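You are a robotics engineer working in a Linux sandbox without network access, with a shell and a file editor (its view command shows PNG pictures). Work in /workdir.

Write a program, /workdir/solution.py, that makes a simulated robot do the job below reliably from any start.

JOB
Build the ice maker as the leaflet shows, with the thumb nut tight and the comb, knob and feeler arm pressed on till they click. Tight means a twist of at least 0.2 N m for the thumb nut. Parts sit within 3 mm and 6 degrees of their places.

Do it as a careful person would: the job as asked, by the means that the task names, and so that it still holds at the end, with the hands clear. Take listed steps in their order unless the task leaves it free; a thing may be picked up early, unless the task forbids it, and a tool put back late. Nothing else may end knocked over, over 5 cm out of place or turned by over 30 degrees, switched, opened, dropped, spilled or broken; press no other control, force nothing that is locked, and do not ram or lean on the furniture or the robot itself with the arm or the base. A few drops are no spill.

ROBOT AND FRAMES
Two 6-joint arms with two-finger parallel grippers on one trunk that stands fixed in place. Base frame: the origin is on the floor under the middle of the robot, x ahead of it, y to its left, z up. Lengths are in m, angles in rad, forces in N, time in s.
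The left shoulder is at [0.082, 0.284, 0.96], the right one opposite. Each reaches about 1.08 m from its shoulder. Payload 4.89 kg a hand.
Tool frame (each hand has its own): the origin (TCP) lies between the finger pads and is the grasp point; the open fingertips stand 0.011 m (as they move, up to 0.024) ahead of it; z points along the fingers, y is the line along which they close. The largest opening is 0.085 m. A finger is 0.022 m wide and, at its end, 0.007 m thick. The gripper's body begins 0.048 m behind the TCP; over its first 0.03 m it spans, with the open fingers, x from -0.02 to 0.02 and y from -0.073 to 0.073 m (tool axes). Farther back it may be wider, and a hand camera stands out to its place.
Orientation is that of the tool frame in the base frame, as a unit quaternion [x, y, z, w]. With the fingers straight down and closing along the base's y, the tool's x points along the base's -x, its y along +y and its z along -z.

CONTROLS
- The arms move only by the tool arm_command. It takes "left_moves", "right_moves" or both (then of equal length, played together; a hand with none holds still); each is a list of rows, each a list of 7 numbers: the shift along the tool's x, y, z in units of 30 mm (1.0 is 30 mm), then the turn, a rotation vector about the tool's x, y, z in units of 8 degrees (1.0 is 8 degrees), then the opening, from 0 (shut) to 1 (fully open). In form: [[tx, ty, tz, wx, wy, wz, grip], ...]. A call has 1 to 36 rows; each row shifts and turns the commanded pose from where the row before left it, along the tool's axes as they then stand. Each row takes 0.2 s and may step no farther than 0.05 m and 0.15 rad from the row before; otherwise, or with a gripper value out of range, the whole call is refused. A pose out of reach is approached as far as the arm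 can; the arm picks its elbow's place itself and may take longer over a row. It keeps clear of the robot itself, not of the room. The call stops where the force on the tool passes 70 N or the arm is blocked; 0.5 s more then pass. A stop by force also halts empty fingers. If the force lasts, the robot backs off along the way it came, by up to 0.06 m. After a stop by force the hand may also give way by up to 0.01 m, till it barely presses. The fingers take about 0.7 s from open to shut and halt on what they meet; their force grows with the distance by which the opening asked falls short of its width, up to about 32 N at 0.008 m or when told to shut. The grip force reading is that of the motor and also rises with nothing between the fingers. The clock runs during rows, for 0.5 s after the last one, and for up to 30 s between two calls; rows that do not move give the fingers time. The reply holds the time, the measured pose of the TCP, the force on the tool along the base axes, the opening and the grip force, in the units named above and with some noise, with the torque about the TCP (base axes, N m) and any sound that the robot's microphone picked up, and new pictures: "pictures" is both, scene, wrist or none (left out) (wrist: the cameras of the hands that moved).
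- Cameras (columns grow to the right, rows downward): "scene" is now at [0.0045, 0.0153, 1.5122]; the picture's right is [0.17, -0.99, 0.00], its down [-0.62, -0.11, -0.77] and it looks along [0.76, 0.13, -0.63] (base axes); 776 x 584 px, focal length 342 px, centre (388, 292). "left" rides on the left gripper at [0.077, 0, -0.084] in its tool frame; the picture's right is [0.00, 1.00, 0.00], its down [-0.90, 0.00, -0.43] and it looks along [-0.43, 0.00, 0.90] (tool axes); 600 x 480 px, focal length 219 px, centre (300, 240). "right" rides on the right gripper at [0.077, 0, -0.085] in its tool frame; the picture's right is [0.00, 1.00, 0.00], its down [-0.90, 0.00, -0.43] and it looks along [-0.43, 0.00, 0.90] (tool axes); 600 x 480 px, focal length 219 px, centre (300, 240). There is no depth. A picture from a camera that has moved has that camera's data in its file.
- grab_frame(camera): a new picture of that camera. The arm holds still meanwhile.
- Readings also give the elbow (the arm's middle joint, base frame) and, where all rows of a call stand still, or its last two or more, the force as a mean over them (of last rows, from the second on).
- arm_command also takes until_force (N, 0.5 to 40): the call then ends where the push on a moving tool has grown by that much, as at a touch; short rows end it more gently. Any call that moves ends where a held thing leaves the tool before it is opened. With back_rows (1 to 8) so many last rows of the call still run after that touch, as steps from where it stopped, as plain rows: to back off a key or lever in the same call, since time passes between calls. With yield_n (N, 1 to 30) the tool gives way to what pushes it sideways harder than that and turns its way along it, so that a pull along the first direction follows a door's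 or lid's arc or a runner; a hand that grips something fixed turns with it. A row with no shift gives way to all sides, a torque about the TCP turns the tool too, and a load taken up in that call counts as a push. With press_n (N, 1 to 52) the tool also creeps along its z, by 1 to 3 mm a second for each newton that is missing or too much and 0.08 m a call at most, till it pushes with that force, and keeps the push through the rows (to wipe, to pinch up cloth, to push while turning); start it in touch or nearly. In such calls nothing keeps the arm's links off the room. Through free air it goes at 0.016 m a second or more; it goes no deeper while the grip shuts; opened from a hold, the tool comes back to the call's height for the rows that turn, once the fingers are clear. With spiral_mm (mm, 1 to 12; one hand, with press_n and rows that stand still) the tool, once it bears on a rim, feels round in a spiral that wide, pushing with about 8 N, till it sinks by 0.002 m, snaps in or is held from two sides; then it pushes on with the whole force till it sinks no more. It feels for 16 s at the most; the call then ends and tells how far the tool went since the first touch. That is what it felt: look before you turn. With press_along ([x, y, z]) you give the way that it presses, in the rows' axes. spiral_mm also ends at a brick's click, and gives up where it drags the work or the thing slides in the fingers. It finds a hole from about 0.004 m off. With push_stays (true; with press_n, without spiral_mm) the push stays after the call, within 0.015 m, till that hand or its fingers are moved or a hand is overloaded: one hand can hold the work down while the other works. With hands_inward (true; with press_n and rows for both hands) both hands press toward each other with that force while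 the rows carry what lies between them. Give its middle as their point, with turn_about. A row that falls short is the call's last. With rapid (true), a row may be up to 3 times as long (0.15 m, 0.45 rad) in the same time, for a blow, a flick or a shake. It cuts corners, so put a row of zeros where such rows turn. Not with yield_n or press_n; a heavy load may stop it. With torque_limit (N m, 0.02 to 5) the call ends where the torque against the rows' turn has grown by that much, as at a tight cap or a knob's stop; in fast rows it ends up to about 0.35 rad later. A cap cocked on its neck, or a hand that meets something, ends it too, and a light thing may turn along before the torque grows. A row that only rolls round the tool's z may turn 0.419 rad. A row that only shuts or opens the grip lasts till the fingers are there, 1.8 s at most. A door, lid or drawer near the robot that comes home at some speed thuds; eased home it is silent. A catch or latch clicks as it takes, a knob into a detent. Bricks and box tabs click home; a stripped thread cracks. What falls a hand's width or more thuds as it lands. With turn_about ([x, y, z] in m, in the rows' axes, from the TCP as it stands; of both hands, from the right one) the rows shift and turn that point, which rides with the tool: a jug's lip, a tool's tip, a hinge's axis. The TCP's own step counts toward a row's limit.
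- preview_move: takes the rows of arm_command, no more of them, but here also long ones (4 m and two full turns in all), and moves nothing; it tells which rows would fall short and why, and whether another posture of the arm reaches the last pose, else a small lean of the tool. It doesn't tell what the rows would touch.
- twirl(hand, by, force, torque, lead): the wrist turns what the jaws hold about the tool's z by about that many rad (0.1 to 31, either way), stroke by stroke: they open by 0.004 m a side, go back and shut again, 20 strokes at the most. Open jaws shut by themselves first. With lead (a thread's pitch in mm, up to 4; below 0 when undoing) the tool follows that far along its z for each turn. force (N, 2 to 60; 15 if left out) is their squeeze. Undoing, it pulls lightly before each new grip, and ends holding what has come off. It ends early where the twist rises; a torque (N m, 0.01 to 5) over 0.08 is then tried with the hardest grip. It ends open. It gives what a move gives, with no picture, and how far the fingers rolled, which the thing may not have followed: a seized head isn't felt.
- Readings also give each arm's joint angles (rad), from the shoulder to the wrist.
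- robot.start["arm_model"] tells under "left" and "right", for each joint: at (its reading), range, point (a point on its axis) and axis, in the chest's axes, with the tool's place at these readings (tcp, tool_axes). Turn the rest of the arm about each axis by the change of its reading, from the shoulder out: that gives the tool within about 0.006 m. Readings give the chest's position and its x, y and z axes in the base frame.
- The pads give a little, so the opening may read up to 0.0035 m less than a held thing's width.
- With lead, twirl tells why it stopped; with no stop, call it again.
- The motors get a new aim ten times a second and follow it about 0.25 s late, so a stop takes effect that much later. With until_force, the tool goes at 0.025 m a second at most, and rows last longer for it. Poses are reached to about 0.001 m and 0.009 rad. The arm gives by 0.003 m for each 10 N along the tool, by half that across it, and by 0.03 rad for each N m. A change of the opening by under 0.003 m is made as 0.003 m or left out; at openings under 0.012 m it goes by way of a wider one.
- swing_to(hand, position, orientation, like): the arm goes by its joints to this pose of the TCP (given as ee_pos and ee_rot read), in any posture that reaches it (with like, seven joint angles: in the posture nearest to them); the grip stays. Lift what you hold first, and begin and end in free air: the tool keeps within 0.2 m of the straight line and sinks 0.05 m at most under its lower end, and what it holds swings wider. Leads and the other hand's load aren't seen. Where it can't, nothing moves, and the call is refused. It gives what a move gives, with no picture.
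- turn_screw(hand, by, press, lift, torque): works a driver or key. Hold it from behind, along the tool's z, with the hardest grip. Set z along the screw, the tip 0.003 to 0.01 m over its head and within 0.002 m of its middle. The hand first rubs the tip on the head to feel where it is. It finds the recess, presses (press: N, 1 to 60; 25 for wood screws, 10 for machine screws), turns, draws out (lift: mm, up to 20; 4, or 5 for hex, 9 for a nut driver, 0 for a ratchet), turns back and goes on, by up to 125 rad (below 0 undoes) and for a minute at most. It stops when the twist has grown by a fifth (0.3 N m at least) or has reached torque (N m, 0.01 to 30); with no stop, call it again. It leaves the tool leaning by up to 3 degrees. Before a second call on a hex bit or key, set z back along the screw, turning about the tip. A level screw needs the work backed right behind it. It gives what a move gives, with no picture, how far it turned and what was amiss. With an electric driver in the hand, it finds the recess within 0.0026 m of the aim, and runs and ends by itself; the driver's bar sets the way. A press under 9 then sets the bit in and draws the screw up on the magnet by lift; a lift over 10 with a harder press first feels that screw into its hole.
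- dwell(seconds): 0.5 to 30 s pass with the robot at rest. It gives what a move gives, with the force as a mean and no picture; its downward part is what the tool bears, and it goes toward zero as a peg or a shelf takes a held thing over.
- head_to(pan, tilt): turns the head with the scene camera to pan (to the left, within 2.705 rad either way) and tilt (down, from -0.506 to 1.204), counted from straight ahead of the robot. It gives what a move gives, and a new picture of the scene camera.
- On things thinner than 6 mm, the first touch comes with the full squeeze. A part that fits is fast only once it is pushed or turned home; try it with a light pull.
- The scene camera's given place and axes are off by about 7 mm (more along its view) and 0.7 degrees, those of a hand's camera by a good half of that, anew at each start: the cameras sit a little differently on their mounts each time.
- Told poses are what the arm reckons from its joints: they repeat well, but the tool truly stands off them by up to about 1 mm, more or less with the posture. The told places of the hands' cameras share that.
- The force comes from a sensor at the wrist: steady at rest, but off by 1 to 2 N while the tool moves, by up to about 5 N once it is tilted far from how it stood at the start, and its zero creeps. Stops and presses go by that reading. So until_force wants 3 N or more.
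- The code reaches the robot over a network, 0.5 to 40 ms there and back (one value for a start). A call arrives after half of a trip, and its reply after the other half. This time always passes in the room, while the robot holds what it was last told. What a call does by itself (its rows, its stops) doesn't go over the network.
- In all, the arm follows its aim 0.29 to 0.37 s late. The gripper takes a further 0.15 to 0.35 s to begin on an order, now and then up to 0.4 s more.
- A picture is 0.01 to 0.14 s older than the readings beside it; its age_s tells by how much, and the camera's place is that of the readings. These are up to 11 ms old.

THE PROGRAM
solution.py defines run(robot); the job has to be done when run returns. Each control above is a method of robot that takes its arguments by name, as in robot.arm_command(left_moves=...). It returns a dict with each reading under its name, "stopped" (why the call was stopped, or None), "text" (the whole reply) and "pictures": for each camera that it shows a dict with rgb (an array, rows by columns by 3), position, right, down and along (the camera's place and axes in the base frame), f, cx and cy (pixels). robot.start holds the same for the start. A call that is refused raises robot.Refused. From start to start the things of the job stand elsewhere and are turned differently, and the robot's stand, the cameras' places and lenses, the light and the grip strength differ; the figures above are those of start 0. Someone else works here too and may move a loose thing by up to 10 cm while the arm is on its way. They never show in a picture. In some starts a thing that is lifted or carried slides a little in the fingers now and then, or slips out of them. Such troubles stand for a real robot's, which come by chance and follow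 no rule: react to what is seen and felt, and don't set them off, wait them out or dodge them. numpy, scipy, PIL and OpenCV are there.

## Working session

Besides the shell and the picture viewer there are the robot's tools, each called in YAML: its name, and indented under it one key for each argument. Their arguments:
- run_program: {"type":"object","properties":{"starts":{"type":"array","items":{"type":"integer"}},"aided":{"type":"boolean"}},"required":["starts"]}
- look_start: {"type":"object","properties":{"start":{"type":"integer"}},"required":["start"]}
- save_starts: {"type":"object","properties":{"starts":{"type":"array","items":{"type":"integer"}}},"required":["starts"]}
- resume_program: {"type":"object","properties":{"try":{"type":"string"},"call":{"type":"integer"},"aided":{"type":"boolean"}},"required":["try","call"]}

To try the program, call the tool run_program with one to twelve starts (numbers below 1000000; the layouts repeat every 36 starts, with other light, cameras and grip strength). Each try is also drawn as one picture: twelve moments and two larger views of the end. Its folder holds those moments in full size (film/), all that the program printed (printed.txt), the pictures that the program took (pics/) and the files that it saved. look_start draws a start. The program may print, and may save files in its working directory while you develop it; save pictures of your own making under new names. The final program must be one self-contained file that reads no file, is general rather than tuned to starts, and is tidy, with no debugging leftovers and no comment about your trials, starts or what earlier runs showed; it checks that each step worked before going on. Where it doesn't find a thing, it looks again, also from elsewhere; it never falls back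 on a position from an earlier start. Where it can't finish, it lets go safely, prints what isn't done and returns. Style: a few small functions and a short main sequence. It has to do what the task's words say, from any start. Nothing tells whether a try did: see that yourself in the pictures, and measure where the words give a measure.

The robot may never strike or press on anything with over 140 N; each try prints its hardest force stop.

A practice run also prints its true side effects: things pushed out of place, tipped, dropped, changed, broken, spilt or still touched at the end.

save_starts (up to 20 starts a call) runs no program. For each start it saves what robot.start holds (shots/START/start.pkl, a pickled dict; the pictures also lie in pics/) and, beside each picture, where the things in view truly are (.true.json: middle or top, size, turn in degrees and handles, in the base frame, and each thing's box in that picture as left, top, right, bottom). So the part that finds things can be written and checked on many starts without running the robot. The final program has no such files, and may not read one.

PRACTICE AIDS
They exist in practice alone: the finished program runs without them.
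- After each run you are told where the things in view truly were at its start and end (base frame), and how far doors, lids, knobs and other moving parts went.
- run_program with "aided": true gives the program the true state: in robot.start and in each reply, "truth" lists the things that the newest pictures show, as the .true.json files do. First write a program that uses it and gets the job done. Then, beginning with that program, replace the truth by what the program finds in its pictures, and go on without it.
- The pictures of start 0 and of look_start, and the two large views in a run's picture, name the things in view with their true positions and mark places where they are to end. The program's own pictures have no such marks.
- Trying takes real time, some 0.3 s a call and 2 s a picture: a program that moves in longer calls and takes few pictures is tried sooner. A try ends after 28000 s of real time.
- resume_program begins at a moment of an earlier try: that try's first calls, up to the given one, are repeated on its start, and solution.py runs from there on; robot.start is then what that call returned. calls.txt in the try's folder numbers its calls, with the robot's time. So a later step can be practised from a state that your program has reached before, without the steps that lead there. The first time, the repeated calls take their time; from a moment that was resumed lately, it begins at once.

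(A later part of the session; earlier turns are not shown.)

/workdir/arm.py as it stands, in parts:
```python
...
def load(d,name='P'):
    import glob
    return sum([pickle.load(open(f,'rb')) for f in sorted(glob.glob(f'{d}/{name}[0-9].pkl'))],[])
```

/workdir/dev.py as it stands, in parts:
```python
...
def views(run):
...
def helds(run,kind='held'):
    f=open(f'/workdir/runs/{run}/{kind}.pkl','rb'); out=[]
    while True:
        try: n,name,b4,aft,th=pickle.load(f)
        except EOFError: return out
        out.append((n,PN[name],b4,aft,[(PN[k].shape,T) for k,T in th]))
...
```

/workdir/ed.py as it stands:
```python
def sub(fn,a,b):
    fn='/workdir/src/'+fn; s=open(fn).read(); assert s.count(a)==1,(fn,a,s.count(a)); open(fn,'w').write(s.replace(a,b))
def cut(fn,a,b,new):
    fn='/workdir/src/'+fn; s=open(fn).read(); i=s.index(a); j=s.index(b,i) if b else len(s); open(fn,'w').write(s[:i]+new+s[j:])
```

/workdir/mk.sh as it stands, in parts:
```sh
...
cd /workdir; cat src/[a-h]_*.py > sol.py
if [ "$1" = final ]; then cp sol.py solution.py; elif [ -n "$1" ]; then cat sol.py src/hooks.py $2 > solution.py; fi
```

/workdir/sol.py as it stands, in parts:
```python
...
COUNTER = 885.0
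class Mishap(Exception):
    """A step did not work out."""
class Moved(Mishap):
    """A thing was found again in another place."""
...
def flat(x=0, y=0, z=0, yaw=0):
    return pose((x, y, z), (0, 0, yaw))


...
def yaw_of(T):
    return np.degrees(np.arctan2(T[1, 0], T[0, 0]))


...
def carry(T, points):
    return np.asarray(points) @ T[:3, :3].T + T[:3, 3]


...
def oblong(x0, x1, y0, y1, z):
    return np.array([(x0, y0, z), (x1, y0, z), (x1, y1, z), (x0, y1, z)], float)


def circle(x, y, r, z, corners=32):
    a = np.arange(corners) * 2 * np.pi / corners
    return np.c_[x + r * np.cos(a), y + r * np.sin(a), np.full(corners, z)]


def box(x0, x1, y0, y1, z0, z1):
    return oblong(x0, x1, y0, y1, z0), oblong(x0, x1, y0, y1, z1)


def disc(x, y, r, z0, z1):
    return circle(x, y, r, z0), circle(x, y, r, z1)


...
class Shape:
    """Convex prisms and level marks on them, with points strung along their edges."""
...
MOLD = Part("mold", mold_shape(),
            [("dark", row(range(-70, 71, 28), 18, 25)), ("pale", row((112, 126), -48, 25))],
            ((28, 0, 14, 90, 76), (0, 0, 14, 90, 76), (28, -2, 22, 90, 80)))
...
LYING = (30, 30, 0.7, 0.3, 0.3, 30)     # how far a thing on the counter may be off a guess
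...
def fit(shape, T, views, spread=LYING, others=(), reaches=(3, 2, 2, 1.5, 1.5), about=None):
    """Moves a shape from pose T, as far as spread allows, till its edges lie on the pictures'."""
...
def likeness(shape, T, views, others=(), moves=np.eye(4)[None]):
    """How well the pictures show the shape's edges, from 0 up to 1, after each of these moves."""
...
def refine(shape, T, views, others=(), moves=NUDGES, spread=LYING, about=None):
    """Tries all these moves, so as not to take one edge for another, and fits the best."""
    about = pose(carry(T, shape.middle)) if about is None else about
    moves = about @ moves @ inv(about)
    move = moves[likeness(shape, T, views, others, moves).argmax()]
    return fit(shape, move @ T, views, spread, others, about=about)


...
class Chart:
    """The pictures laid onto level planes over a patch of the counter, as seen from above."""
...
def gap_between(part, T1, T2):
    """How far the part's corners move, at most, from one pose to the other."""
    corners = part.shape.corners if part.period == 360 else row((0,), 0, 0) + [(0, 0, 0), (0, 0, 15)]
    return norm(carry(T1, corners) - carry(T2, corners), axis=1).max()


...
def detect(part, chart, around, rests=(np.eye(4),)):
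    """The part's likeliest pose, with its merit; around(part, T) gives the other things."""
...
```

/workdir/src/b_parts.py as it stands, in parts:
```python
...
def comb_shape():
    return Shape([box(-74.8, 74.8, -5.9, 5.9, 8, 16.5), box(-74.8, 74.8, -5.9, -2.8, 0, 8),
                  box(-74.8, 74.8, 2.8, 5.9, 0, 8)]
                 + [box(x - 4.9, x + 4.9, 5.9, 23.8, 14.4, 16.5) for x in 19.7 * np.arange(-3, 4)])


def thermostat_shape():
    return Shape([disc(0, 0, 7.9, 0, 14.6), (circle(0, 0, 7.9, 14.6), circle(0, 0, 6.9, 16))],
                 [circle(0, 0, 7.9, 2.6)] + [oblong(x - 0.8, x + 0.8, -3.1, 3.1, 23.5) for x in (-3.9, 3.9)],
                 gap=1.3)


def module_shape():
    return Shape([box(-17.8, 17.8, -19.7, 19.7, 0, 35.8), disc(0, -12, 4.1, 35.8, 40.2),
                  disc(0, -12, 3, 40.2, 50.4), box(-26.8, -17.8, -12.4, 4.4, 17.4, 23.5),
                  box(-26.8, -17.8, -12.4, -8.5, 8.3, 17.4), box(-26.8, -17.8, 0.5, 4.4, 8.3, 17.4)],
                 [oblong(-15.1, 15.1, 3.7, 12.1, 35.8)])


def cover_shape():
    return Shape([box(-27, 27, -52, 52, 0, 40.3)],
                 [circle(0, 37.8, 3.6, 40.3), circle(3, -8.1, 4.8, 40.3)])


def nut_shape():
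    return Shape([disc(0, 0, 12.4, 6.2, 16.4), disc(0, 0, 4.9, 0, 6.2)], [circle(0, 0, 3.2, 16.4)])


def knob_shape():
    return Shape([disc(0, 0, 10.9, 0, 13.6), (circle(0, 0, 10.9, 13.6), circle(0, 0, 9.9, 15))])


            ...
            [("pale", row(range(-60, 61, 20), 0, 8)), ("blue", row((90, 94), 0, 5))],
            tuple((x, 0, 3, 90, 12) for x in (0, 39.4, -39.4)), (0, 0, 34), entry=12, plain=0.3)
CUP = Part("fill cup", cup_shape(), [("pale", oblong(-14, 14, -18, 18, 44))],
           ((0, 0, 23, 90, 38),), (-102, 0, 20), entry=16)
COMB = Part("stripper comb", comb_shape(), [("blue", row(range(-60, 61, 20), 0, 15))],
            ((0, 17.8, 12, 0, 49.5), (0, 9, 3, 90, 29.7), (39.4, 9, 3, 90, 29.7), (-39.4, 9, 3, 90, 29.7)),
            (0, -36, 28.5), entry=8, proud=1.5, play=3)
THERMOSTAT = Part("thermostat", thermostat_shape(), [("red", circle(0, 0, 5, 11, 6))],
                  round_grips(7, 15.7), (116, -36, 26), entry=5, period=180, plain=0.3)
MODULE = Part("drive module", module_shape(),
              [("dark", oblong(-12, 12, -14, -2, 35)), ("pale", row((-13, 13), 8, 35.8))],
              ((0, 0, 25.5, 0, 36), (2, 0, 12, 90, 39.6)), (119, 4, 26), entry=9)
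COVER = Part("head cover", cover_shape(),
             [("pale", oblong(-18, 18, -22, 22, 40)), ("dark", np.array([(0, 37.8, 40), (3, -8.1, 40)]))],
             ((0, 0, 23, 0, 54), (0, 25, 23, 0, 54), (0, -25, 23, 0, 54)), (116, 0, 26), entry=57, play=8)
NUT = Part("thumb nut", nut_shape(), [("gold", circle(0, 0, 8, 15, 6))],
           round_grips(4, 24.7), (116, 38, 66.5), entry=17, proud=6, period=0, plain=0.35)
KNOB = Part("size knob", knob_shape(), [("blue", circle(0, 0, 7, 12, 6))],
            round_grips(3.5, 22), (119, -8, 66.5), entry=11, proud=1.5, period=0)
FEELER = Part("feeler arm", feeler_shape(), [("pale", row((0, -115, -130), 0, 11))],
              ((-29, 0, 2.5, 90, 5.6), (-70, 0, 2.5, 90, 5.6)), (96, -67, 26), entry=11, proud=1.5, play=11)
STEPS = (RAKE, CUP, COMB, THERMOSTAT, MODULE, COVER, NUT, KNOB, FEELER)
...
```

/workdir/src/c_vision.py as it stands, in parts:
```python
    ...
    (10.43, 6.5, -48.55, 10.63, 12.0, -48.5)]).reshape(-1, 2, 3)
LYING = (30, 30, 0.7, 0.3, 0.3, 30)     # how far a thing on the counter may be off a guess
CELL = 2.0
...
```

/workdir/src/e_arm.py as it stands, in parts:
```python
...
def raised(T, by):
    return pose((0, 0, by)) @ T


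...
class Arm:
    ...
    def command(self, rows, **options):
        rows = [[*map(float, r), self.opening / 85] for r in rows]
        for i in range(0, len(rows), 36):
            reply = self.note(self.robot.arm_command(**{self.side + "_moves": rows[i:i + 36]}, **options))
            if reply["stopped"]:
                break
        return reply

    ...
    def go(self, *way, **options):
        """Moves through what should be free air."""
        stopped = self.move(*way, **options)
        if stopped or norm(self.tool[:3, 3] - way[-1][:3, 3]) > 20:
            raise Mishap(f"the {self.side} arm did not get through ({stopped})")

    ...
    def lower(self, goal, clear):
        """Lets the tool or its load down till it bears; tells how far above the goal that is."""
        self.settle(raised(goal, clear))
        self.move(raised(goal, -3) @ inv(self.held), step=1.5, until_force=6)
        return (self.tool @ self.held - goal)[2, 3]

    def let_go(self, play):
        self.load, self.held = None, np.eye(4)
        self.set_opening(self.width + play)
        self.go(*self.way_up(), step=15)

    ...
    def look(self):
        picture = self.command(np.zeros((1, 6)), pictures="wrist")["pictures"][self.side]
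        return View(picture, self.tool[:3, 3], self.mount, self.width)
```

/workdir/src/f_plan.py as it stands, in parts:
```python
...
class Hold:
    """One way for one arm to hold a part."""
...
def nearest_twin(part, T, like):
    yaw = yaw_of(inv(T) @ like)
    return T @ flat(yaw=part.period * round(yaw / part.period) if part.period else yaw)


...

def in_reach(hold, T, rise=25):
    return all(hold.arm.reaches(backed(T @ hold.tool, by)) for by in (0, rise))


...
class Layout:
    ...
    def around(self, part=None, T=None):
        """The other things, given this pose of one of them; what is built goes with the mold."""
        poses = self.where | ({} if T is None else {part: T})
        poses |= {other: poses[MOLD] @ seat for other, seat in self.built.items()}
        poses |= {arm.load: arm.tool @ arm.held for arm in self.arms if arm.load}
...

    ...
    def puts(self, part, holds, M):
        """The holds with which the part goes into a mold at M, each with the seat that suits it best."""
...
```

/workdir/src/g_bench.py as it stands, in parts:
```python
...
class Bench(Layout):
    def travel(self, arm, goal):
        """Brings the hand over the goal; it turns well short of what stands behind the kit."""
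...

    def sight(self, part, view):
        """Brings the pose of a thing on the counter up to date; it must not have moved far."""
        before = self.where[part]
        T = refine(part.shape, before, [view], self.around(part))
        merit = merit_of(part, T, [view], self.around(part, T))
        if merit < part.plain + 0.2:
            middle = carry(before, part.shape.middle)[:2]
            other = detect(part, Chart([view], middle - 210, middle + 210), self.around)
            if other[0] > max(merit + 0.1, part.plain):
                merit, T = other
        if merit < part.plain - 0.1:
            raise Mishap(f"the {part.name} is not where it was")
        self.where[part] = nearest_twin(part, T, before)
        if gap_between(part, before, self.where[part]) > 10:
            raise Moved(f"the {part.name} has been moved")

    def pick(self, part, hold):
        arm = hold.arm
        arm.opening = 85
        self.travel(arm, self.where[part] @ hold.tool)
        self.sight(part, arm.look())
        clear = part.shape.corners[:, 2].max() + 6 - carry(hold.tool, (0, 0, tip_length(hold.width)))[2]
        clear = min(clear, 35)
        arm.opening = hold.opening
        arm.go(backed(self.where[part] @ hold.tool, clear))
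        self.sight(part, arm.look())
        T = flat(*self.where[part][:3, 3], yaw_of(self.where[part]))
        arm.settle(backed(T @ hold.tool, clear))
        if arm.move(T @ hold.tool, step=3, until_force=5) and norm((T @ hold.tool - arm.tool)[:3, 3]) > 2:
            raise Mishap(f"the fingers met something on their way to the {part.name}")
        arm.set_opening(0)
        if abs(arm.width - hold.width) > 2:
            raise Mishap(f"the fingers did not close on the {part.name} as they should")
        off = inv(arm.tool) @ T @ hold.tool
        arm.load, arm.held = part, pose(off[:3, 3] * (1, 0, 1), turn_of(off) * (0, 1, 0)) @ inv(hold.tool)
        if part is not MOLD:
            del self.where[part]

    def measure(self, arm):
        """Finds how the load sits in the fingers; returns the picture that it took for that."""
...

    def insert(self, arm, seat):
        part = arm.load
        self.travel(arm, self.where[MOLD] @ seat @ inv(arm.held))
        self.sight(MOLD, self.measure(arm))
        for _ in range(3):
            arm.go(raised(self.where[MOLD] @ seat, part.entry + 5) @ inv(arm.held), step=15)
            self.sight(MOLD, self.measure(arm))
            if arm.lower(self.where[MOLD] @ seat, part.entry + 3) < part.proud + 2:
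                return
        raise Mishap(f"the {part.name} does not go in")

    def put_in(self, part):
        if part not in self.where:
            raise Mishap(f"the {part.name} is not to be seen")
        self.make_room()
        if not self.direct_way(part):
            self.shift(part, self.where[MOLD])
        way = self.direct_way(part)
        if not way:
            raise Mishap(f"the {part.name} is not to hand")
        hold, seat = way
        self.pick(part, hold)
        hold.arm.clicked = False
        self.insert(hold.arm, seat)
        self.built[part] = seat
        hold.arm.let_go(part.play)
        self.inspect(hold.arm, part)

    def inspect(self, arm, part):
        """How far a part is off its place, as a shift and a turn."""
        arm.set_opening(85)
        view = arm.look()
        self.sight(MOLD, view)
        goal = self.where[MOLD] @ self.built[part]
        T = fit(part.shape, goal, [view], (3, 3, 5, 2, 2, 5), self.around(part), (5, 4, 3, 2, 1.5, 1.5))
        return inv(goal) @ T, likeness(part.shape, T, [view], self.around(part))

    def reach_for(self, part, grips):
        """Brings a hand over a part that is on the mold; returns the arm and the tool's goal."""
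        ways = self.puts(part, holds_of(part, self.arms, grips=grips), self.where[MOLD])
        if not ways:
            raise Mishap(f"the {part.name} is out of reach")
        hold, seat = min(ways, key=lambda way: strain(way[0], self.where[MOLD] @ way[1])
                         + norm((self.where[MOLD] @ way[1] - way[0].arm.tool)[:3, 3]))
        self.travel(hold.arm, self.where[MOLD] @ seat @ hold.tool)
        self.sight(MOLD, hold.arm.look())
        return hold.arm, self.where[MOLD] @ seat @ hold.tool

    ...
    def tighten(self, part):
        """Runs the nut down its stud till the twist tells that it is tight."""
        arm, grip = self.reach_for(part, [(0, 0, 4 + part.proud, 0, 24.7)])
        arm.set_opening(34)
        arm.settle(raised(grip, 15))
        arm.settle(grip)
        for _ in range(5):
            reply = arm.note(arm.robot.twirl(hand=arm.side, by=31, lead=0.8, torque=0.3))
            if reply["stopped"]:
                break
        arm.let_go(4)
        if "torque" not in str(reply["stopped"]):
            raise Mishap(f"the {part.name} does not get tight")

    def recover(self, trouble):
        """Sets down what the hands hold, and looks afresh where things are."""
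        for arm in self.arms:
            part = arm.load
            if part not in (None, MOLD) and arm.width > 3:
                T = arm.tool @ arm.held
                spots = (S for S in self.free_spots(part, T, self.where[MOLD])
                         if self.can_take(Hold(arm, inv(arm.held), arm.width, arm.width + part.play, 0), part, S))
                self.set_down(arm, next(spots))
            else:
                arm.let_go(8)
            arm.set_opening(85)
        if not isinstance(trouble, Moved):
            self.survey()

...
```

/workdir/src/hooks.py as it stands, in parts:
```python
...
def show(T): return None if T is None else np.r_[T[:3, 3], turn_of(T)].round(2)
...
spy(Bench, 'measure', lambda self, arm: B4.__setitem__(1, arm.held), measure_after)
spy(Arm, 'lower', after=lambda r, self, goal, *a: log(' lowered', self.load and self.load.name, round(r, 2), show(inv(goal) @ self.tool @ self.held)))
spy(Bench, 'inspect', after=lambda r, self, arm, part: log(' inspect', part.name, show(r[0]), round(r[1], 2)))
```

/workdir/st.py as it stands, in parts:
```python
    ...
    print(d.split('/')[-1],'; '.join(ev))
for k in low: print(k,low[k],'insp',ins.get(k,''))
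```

View /workdir/v/a.png

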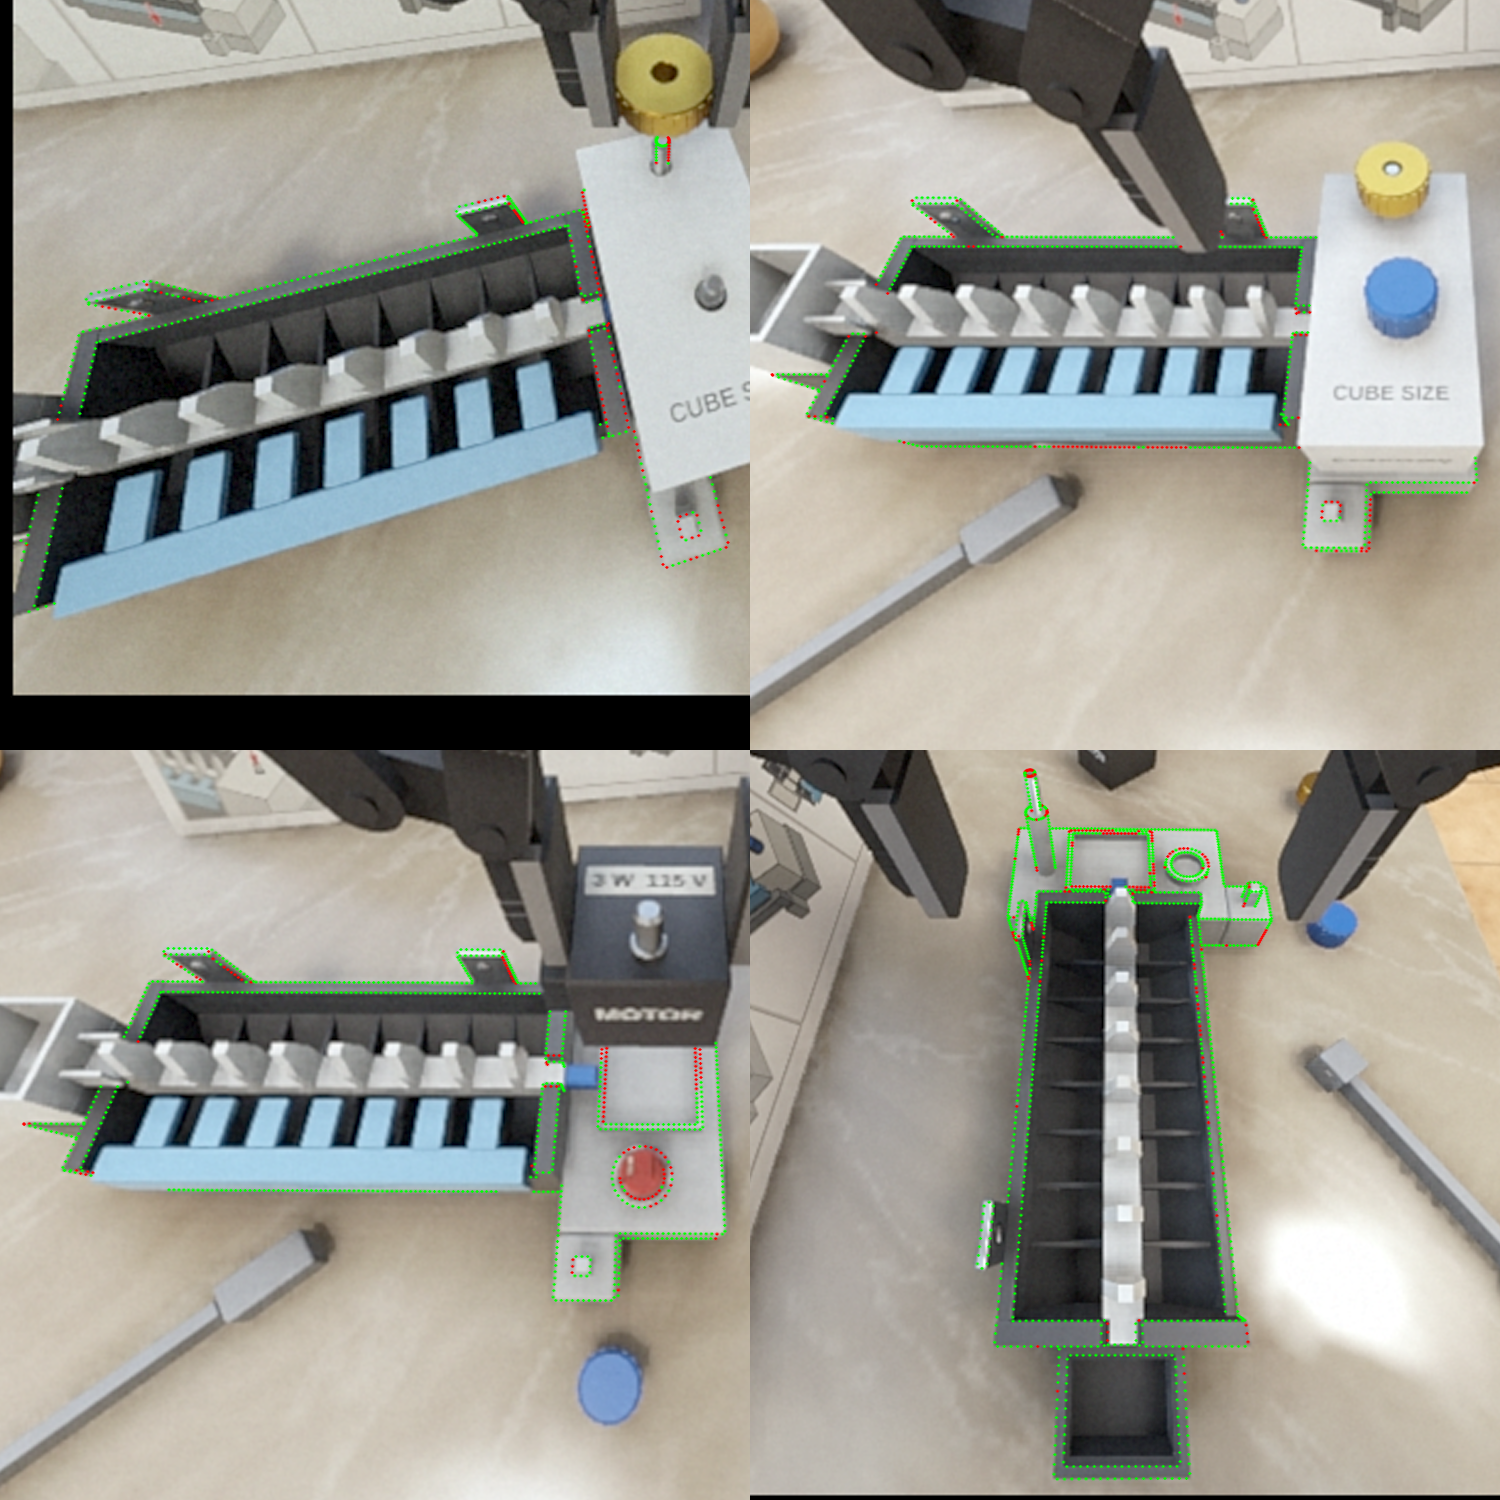

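```bash
cd /workdir && cat > dbg.py <<'E'
from dev import *
res={}
PTS=np.array([(116,38,82),(96,-67,36),(119,-8,76),(-102,0,35),(0,-36,35)])
for run in ('013_start2','013_start3','013_start4','013_start5'):
    V=views(run); H=[h for h in helds(run,'sight') if h[1] is MOLD]
    per=[[]]
    for h in H:
        if per[-1] and gap_between(MOLD,per[-1][-1][3],h[3])>5: per.append([])
        per[-1].append(h)
    H=max(per,key=len)
    for name,(rec,sp) in dict(A=(0,LYING),B=(1,(30,30,.25,.08,.08,30)),B2=(1,(30,30,.1,.03,.03,30)),C=(1,(.3,.3,.2,.05,.05,.06)),C2=(1,(.15,.15,.1,.03,.03,.04))).items():
        T=H[0][3]; out=[]; lk=[]
        for n,p,b4,aft,th in H:
            if rec: T=flat(*T[:2,3],885,yaw_of(T))
            T=(fit(MOLD.shape,T,[V[n]],sp,th) if name[0]=='C' else refine(MOLD.shape,T,[V[n]],th,spread=sp)); out.append(carry(T,PTS)); lk.append(float(likeness(MOLD.shape,T,[V[n]],th)))
        out=np.array(out); d=np.diff(out,axis=0); e=norm(d[...,:2],axis=2)
        print(run,name,len(H),'step rms',np.sqrt((e**2).mean(0)),'max',e.max(0),'z sd',out[...,2].std(0).mean().round(2),'lik %.3f min %.2f'%(np.mean(lk),min(lk)))
E
python dbg.py
```

```text
013_start2 A 32 step rms [0.46 0.49 0.47 0.64 0.51] max [0.97 1.36 1.19 2.2  1.63] z sd 0.47 lik 0.763 min 0.63
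013_start2 B 32 step rms [0.47 0.52 0.47 0.69 0.55] max [1.2  1.71 1.28 2.46 1.97] z sd 0.15 lik 0.761 min 0.63
013_start2 B2 32 step rms [0.47 0.53 0.48 0.69 0.56] max [1.26 1.83 1.37 2.53 2.07] z sd 0.04 lik 0.759 min 0.63
013_start2 C 32 step rms [0.35 0.35 0.35 0.35 0.34] max [0.89 0.85 0.88 0.85 0.85] z sd 0.12 lik 0.745 min 0.63
013_start2 C2 32 step rms [0.26 0.26 0.26 0.24 0.25] max [0.6  0.61 0.61 0.51 0.55] z sd 0.05 lik 0.732 min 0.57
013_start3 A 23 step rms [0.41 0.39 0.41 0.55 0.41] max [0.79 0.67 0.76 1.59 0.83] z sd 0.29 lik 0.744 min 0.67
013_start3 B 23 step rms [0.34 0.33 0.34 0.38 0.33] max [0.72 0.74 0.73 0.67 0.67] z sd 0.11 lik 0.743 min 0.65
013_start3 B2 23 step rms [0.31 0.31 0.31 0.31 0.29] max [0.68 0.73 0.71 0.58 0.66] z sd 0.03 lik 0.743 min 0.67
013_start3 C 23 step rms [0.23 0.23 0.23 0.24 0.23] max [0.43 0.4  0.42 0.46 0.43] z sd 0.09 lik 0.742 min 0.66
013_start3 C2 23 step rms [0.17 0.16 0.16 0.17 0.16] max [0.26 0.27 0.26 0.29 0.27] z sd 0.04 lik 0.741 min 0.65
013_start4 A 30 step rms [0.62 0.61 0.62 0.51 0.53] max [1.74 1.53 1.75 1.11 1.1 ] z sd 0.52 lik 0.762 min 0.68
013_start4 B 30 step rms [0.6  0.61 0.61 0.47 0.5 ] max [1.74 1.74 1.77 0.94 1.04] z sd 0.18 lik 0.762 min 0.65
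013_start4 B2 30 step rms [0.63 0.65 0.64 0.53 0.54] max [1.69 1.74 1.75 1.   1.07] z sd 0.06 lik 0.758 min 0.65
013_start4 C 30 step rms [0.33 0.35 0.34 0.34 0.34] max [0.86 0.91 0.88 0.81 0.86] z sd 0.15 lik 0.757 min 0.64
013_start4 C2 30 step rms [0.24 0.26 0.25 0.24 0.25] max [0.64 0.66 0.65 0.61 0.64] z sd 0.07 lik 0.751 min 0.62
013_start5 A 24 step rms [0.57 0.46 0.52 0.59 0.5 ] max [2.02 1.48 1.82 2.06 1.73] z sd 0.59 lik 0.784 min 0.74
013_start5 B 24 step rms [0.6  0.51 0.56 0.63 0.55] max [1.88 1.37 1.67 2.03 1.66] z sd 0.28 lik 0.777 min 0.71
013_start5 B2 24 step rms [0.47 0.4  0.43 0.55 0.44] max [1.65 1.19 1.44 2.   1.55] z sd 0.09 lik 0.776 min 0.69
013_start5 C 24 step rms [0.38 0.34 0.36 0.42 0.37] max [1.35 1.15 1.27 1.47 1.3 ] z sd 0.26 lik 0.778 min 0.71
013_start5 C2 24 step rms [0.27 0.26 0.27 0.3  0.28] max [0.8  0.76 0.78 0.85 0.81] z sd 0.09 lik 0.772 min 0.68
```

```bash
cd /workdir && python - <<'E'
from ed import *
sub('b_parts.py','(0, 17.8, 12, 0, 49.5)','(0, 19, 12, 0, 49.5)')
sub('b_parts.py','box(-74.8, 74.8, -5.9, 5.9, 8, 16.5)','box(-74.8, 74.8, -5.9, 5.9, 8, 16.8)')
sub('b_parts.py','5.9, 23.8, 14.4, 16.5)','5.9, 23.8, 14.5, 16.8)')
cut('b_parts.py','def thermostat_shape','def module_shape','''def thermostat_shape():
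    tabs = [oblong(x - 0.8, x + 0.8, -3.3, 3.3, 23.3) for x in (-4, 4)]
    return Shape([disc(0, 0, 7.7, 0, 15.3)], [circle(0, 0, 7.7, 2.5), *tabs], gap=1.3)


''')
sub('b_parts.py','Shape([disc(0, 0, 10.9, 0, 13.6), (circle(0, 0, 10.9, 13.6), circle(0, 0, 9.9, 15))])','Shape([disc(0, 0, 11.1, 0, 13.6), (circle(0, 0, 11.1, 13.6), circle(0, 0, 10, 14.9))])')
sub('b_parts.py','disc(0, 0, 12.4, 6.2, 16.4), disc(0, 0, 4.9, 0, 6.2)], [circle(0, 0, 3.2, 16.4)]','disc(0, 0, 12.3, 6.2, 16.8), disc(0, 0, 4.9, 0, 6.2)], [circle(0, 0, 3.1, 16.8)]')
sub('b_parts.py','circle(0, 37.8, 3.6, 40.3), circle(3, -8.1, 4.8, 40.3)','circle(0, 37.9, 3.3, 40.3), circle(3, -8.1, 4.6, 40.3)')
sub('b_parts.py','(0, 0, 34), entry=12','(0, 0, 34.5), entry=12')
sub('b_parts.py','(-102, 0, 20), entry=16','(-102, 0, 20.5), entry=16')
sub('b_parts.py','(116, -36, 26), entry=5, period=180, plain=0.3)','(116, -36, 26.5), entry=5, period=180, plain=0.35)')
sub('b_parts.py','(119, 4, 26), entry=9','(119, 4, 26.5), entry=9')
sub('b_parts.py','(116, 0, 26), entry=57','(116, 0, 26.5), entry=57')
sub('b_parts.py','entry=17, proud=6','entry=17, proud=6.5')
sub('b_parts.py','entry=11, proud=1.5, period=0','entry=11, proud=2, period=0')
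sub('b_parts.py','entry=11, proud=1.5, play=11','entry=11, proud=2, play=11')
sub('c_vision.py','LYING = (30, 30, 0.7, 0.3, 0.3, 30) ','LYING = (30, 30, 0.2, 0.1, 0.1, 30) ')
cut('g_bench.py','    def sight(','    def pick(','''    def sight(self, part, view):
        """Brings the pose of a thing on the counter up to date; tells whether it has been moved."""
        def like(T):
            return likeness(part.shape, T, [view], self.around(part, T))

        before = self.where[part]
        T = refine(part.shape, flat(*before[:2, 3], COUNTER, yaw_of(before)), [view], self.around(part))
        if like(T) < part.plain + 0.15:
            middle = carry(before, part.shape.middle)[:2]
            merit, other = detect(part, Chart([view], middle - 210, middle + 210), self.around)
            if merit > part.plain and like(other) > like(T) + 0.05:
                T = other
        if like(T) < part.plain - 0.05:
            raise Mishap(f"the {part.name} is not where it was")
        self.where[part] = nearest_twin(part, T, before)
        return gap_between(part, before, self.where[part]) > 8

    def expect(self, part, view):
        if self.sight(part, view):
            raise Moved(f"the {part.name} has been moved")

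''')
sub('g_bench.py','''        self.sight(part, arm.look())
        clear =''','''        self.expect(part, arm.look())
        clear =''')
sub('g_bench.py','''        self.sight(part, arm.look())
        T = flat''','''        self.expect(part, arm.look())
        T = flat''')
sub('g_bench.py','''        self.sight(MOLD, hold.arm.look())''','''        self.expect(MOLD, hold.arm.look())''')
cut('g_bench.py','    def insert(','    def put_in(','''    def insert(self, arm):
        """Lowers the load into its place, feeling for it if need be; returns its seat."""
        part = arm.load
        for _ in range(4):
            ways = self.puts(part, [hold_in(arm)], self.where[MOLD])
            if not ways:
                raise Mishap(f"the {part.name} cannot be put in as it is held")
            seat = ways[0][1]
            self.travel(arm, self.where[MOLD] @ seat @ inv(arm.held))
            if self.sight(MOLD, self.measure(arm)):
                continue
            arm.go(raised(self.where[MOLD] @ seat, part.entry + 5) @ inv(arm.held), step=15)
            if self.sight(MOLD, self.measure(arm)):
                continue
            goal, limit = self.where[MOLD] @ seat, part.proud + max(2.5, (part.entry - part.proud) % 50 / 2 - 1)
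            arm.clicked = False
            arm.lower(goal, part.entry + 3)
            if arm.height_over(goal) > limit:
                self.measure(arm)
            if arm.height_over(goal) > limit:
                arm.command(np.zeros((4, 6)), press_n=9, spiral_mm=3)
            if arm.height_over(goal) <= limit:
                return seat
        raise Mishap(f"the {part.name} does not go in")

''')
sub('g_bench.py','''        hold, seat = way
        self.pick(part, hold)
        hold.arm.clicked = False
        self.insert(hold.arm, seat)
        self.built[part] = seat
''','''        hold = way[0]
        self.pick(part, hold)
        self.built[part] = self.insert(hold.arm)
''')
sub('g_bench.py','''        goal = self.where[MOLD] @ self.built[part]
        T = fit(part.shape, goal, [view], (3, 3, 5, 2, 2, 5), self.around(part), (5, 4, 3, 2, 1.5, 1.5))''','''        goal = raised(self.where[MOLD] @ self.built[part], part.proud)
        T = fit(part.shape, goal, [view], (1, 1, 0.5, 0.5, 0.5, 2), self.around(part))''')
sub('g_bench.py','''        arm.let_go(4)
''','''        arm.let_go(4)
        self.sight(MOLD, arm.look())
''')
sub('g_bench.py','Hold(arm, inv(arm.held), arm.width, arm.width + part.play, 0)','hold_in(arm)')
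sub('f_plan.py','def in_reach(','''def hold_in(arm):
    return Hold(arm, inv(arm.held), arm.width, min(85, arm.width + arm.load.play), 0)


def in_reach(''')
sub('e_arm.py','''        """Lets the tool or its load down till it bears; tells how far above the goal that is."""''','''        """Lets the tool or its load down till it bears."""''')
sub('e_arm.py','''until_force=6)
        return (self.tool''','''until_force=6)

    def height_over(self, goal):
        return (self.tool''')
sub('hooks.py','round(r, 2), show(inv(goal)','round(self.height_over(goal), 2), show(inv(goal)')
E
./mk.sh dev empty.py; sed -i 's/^print(k,low/print(k,low/' st.py
```

```text
(no output)
```

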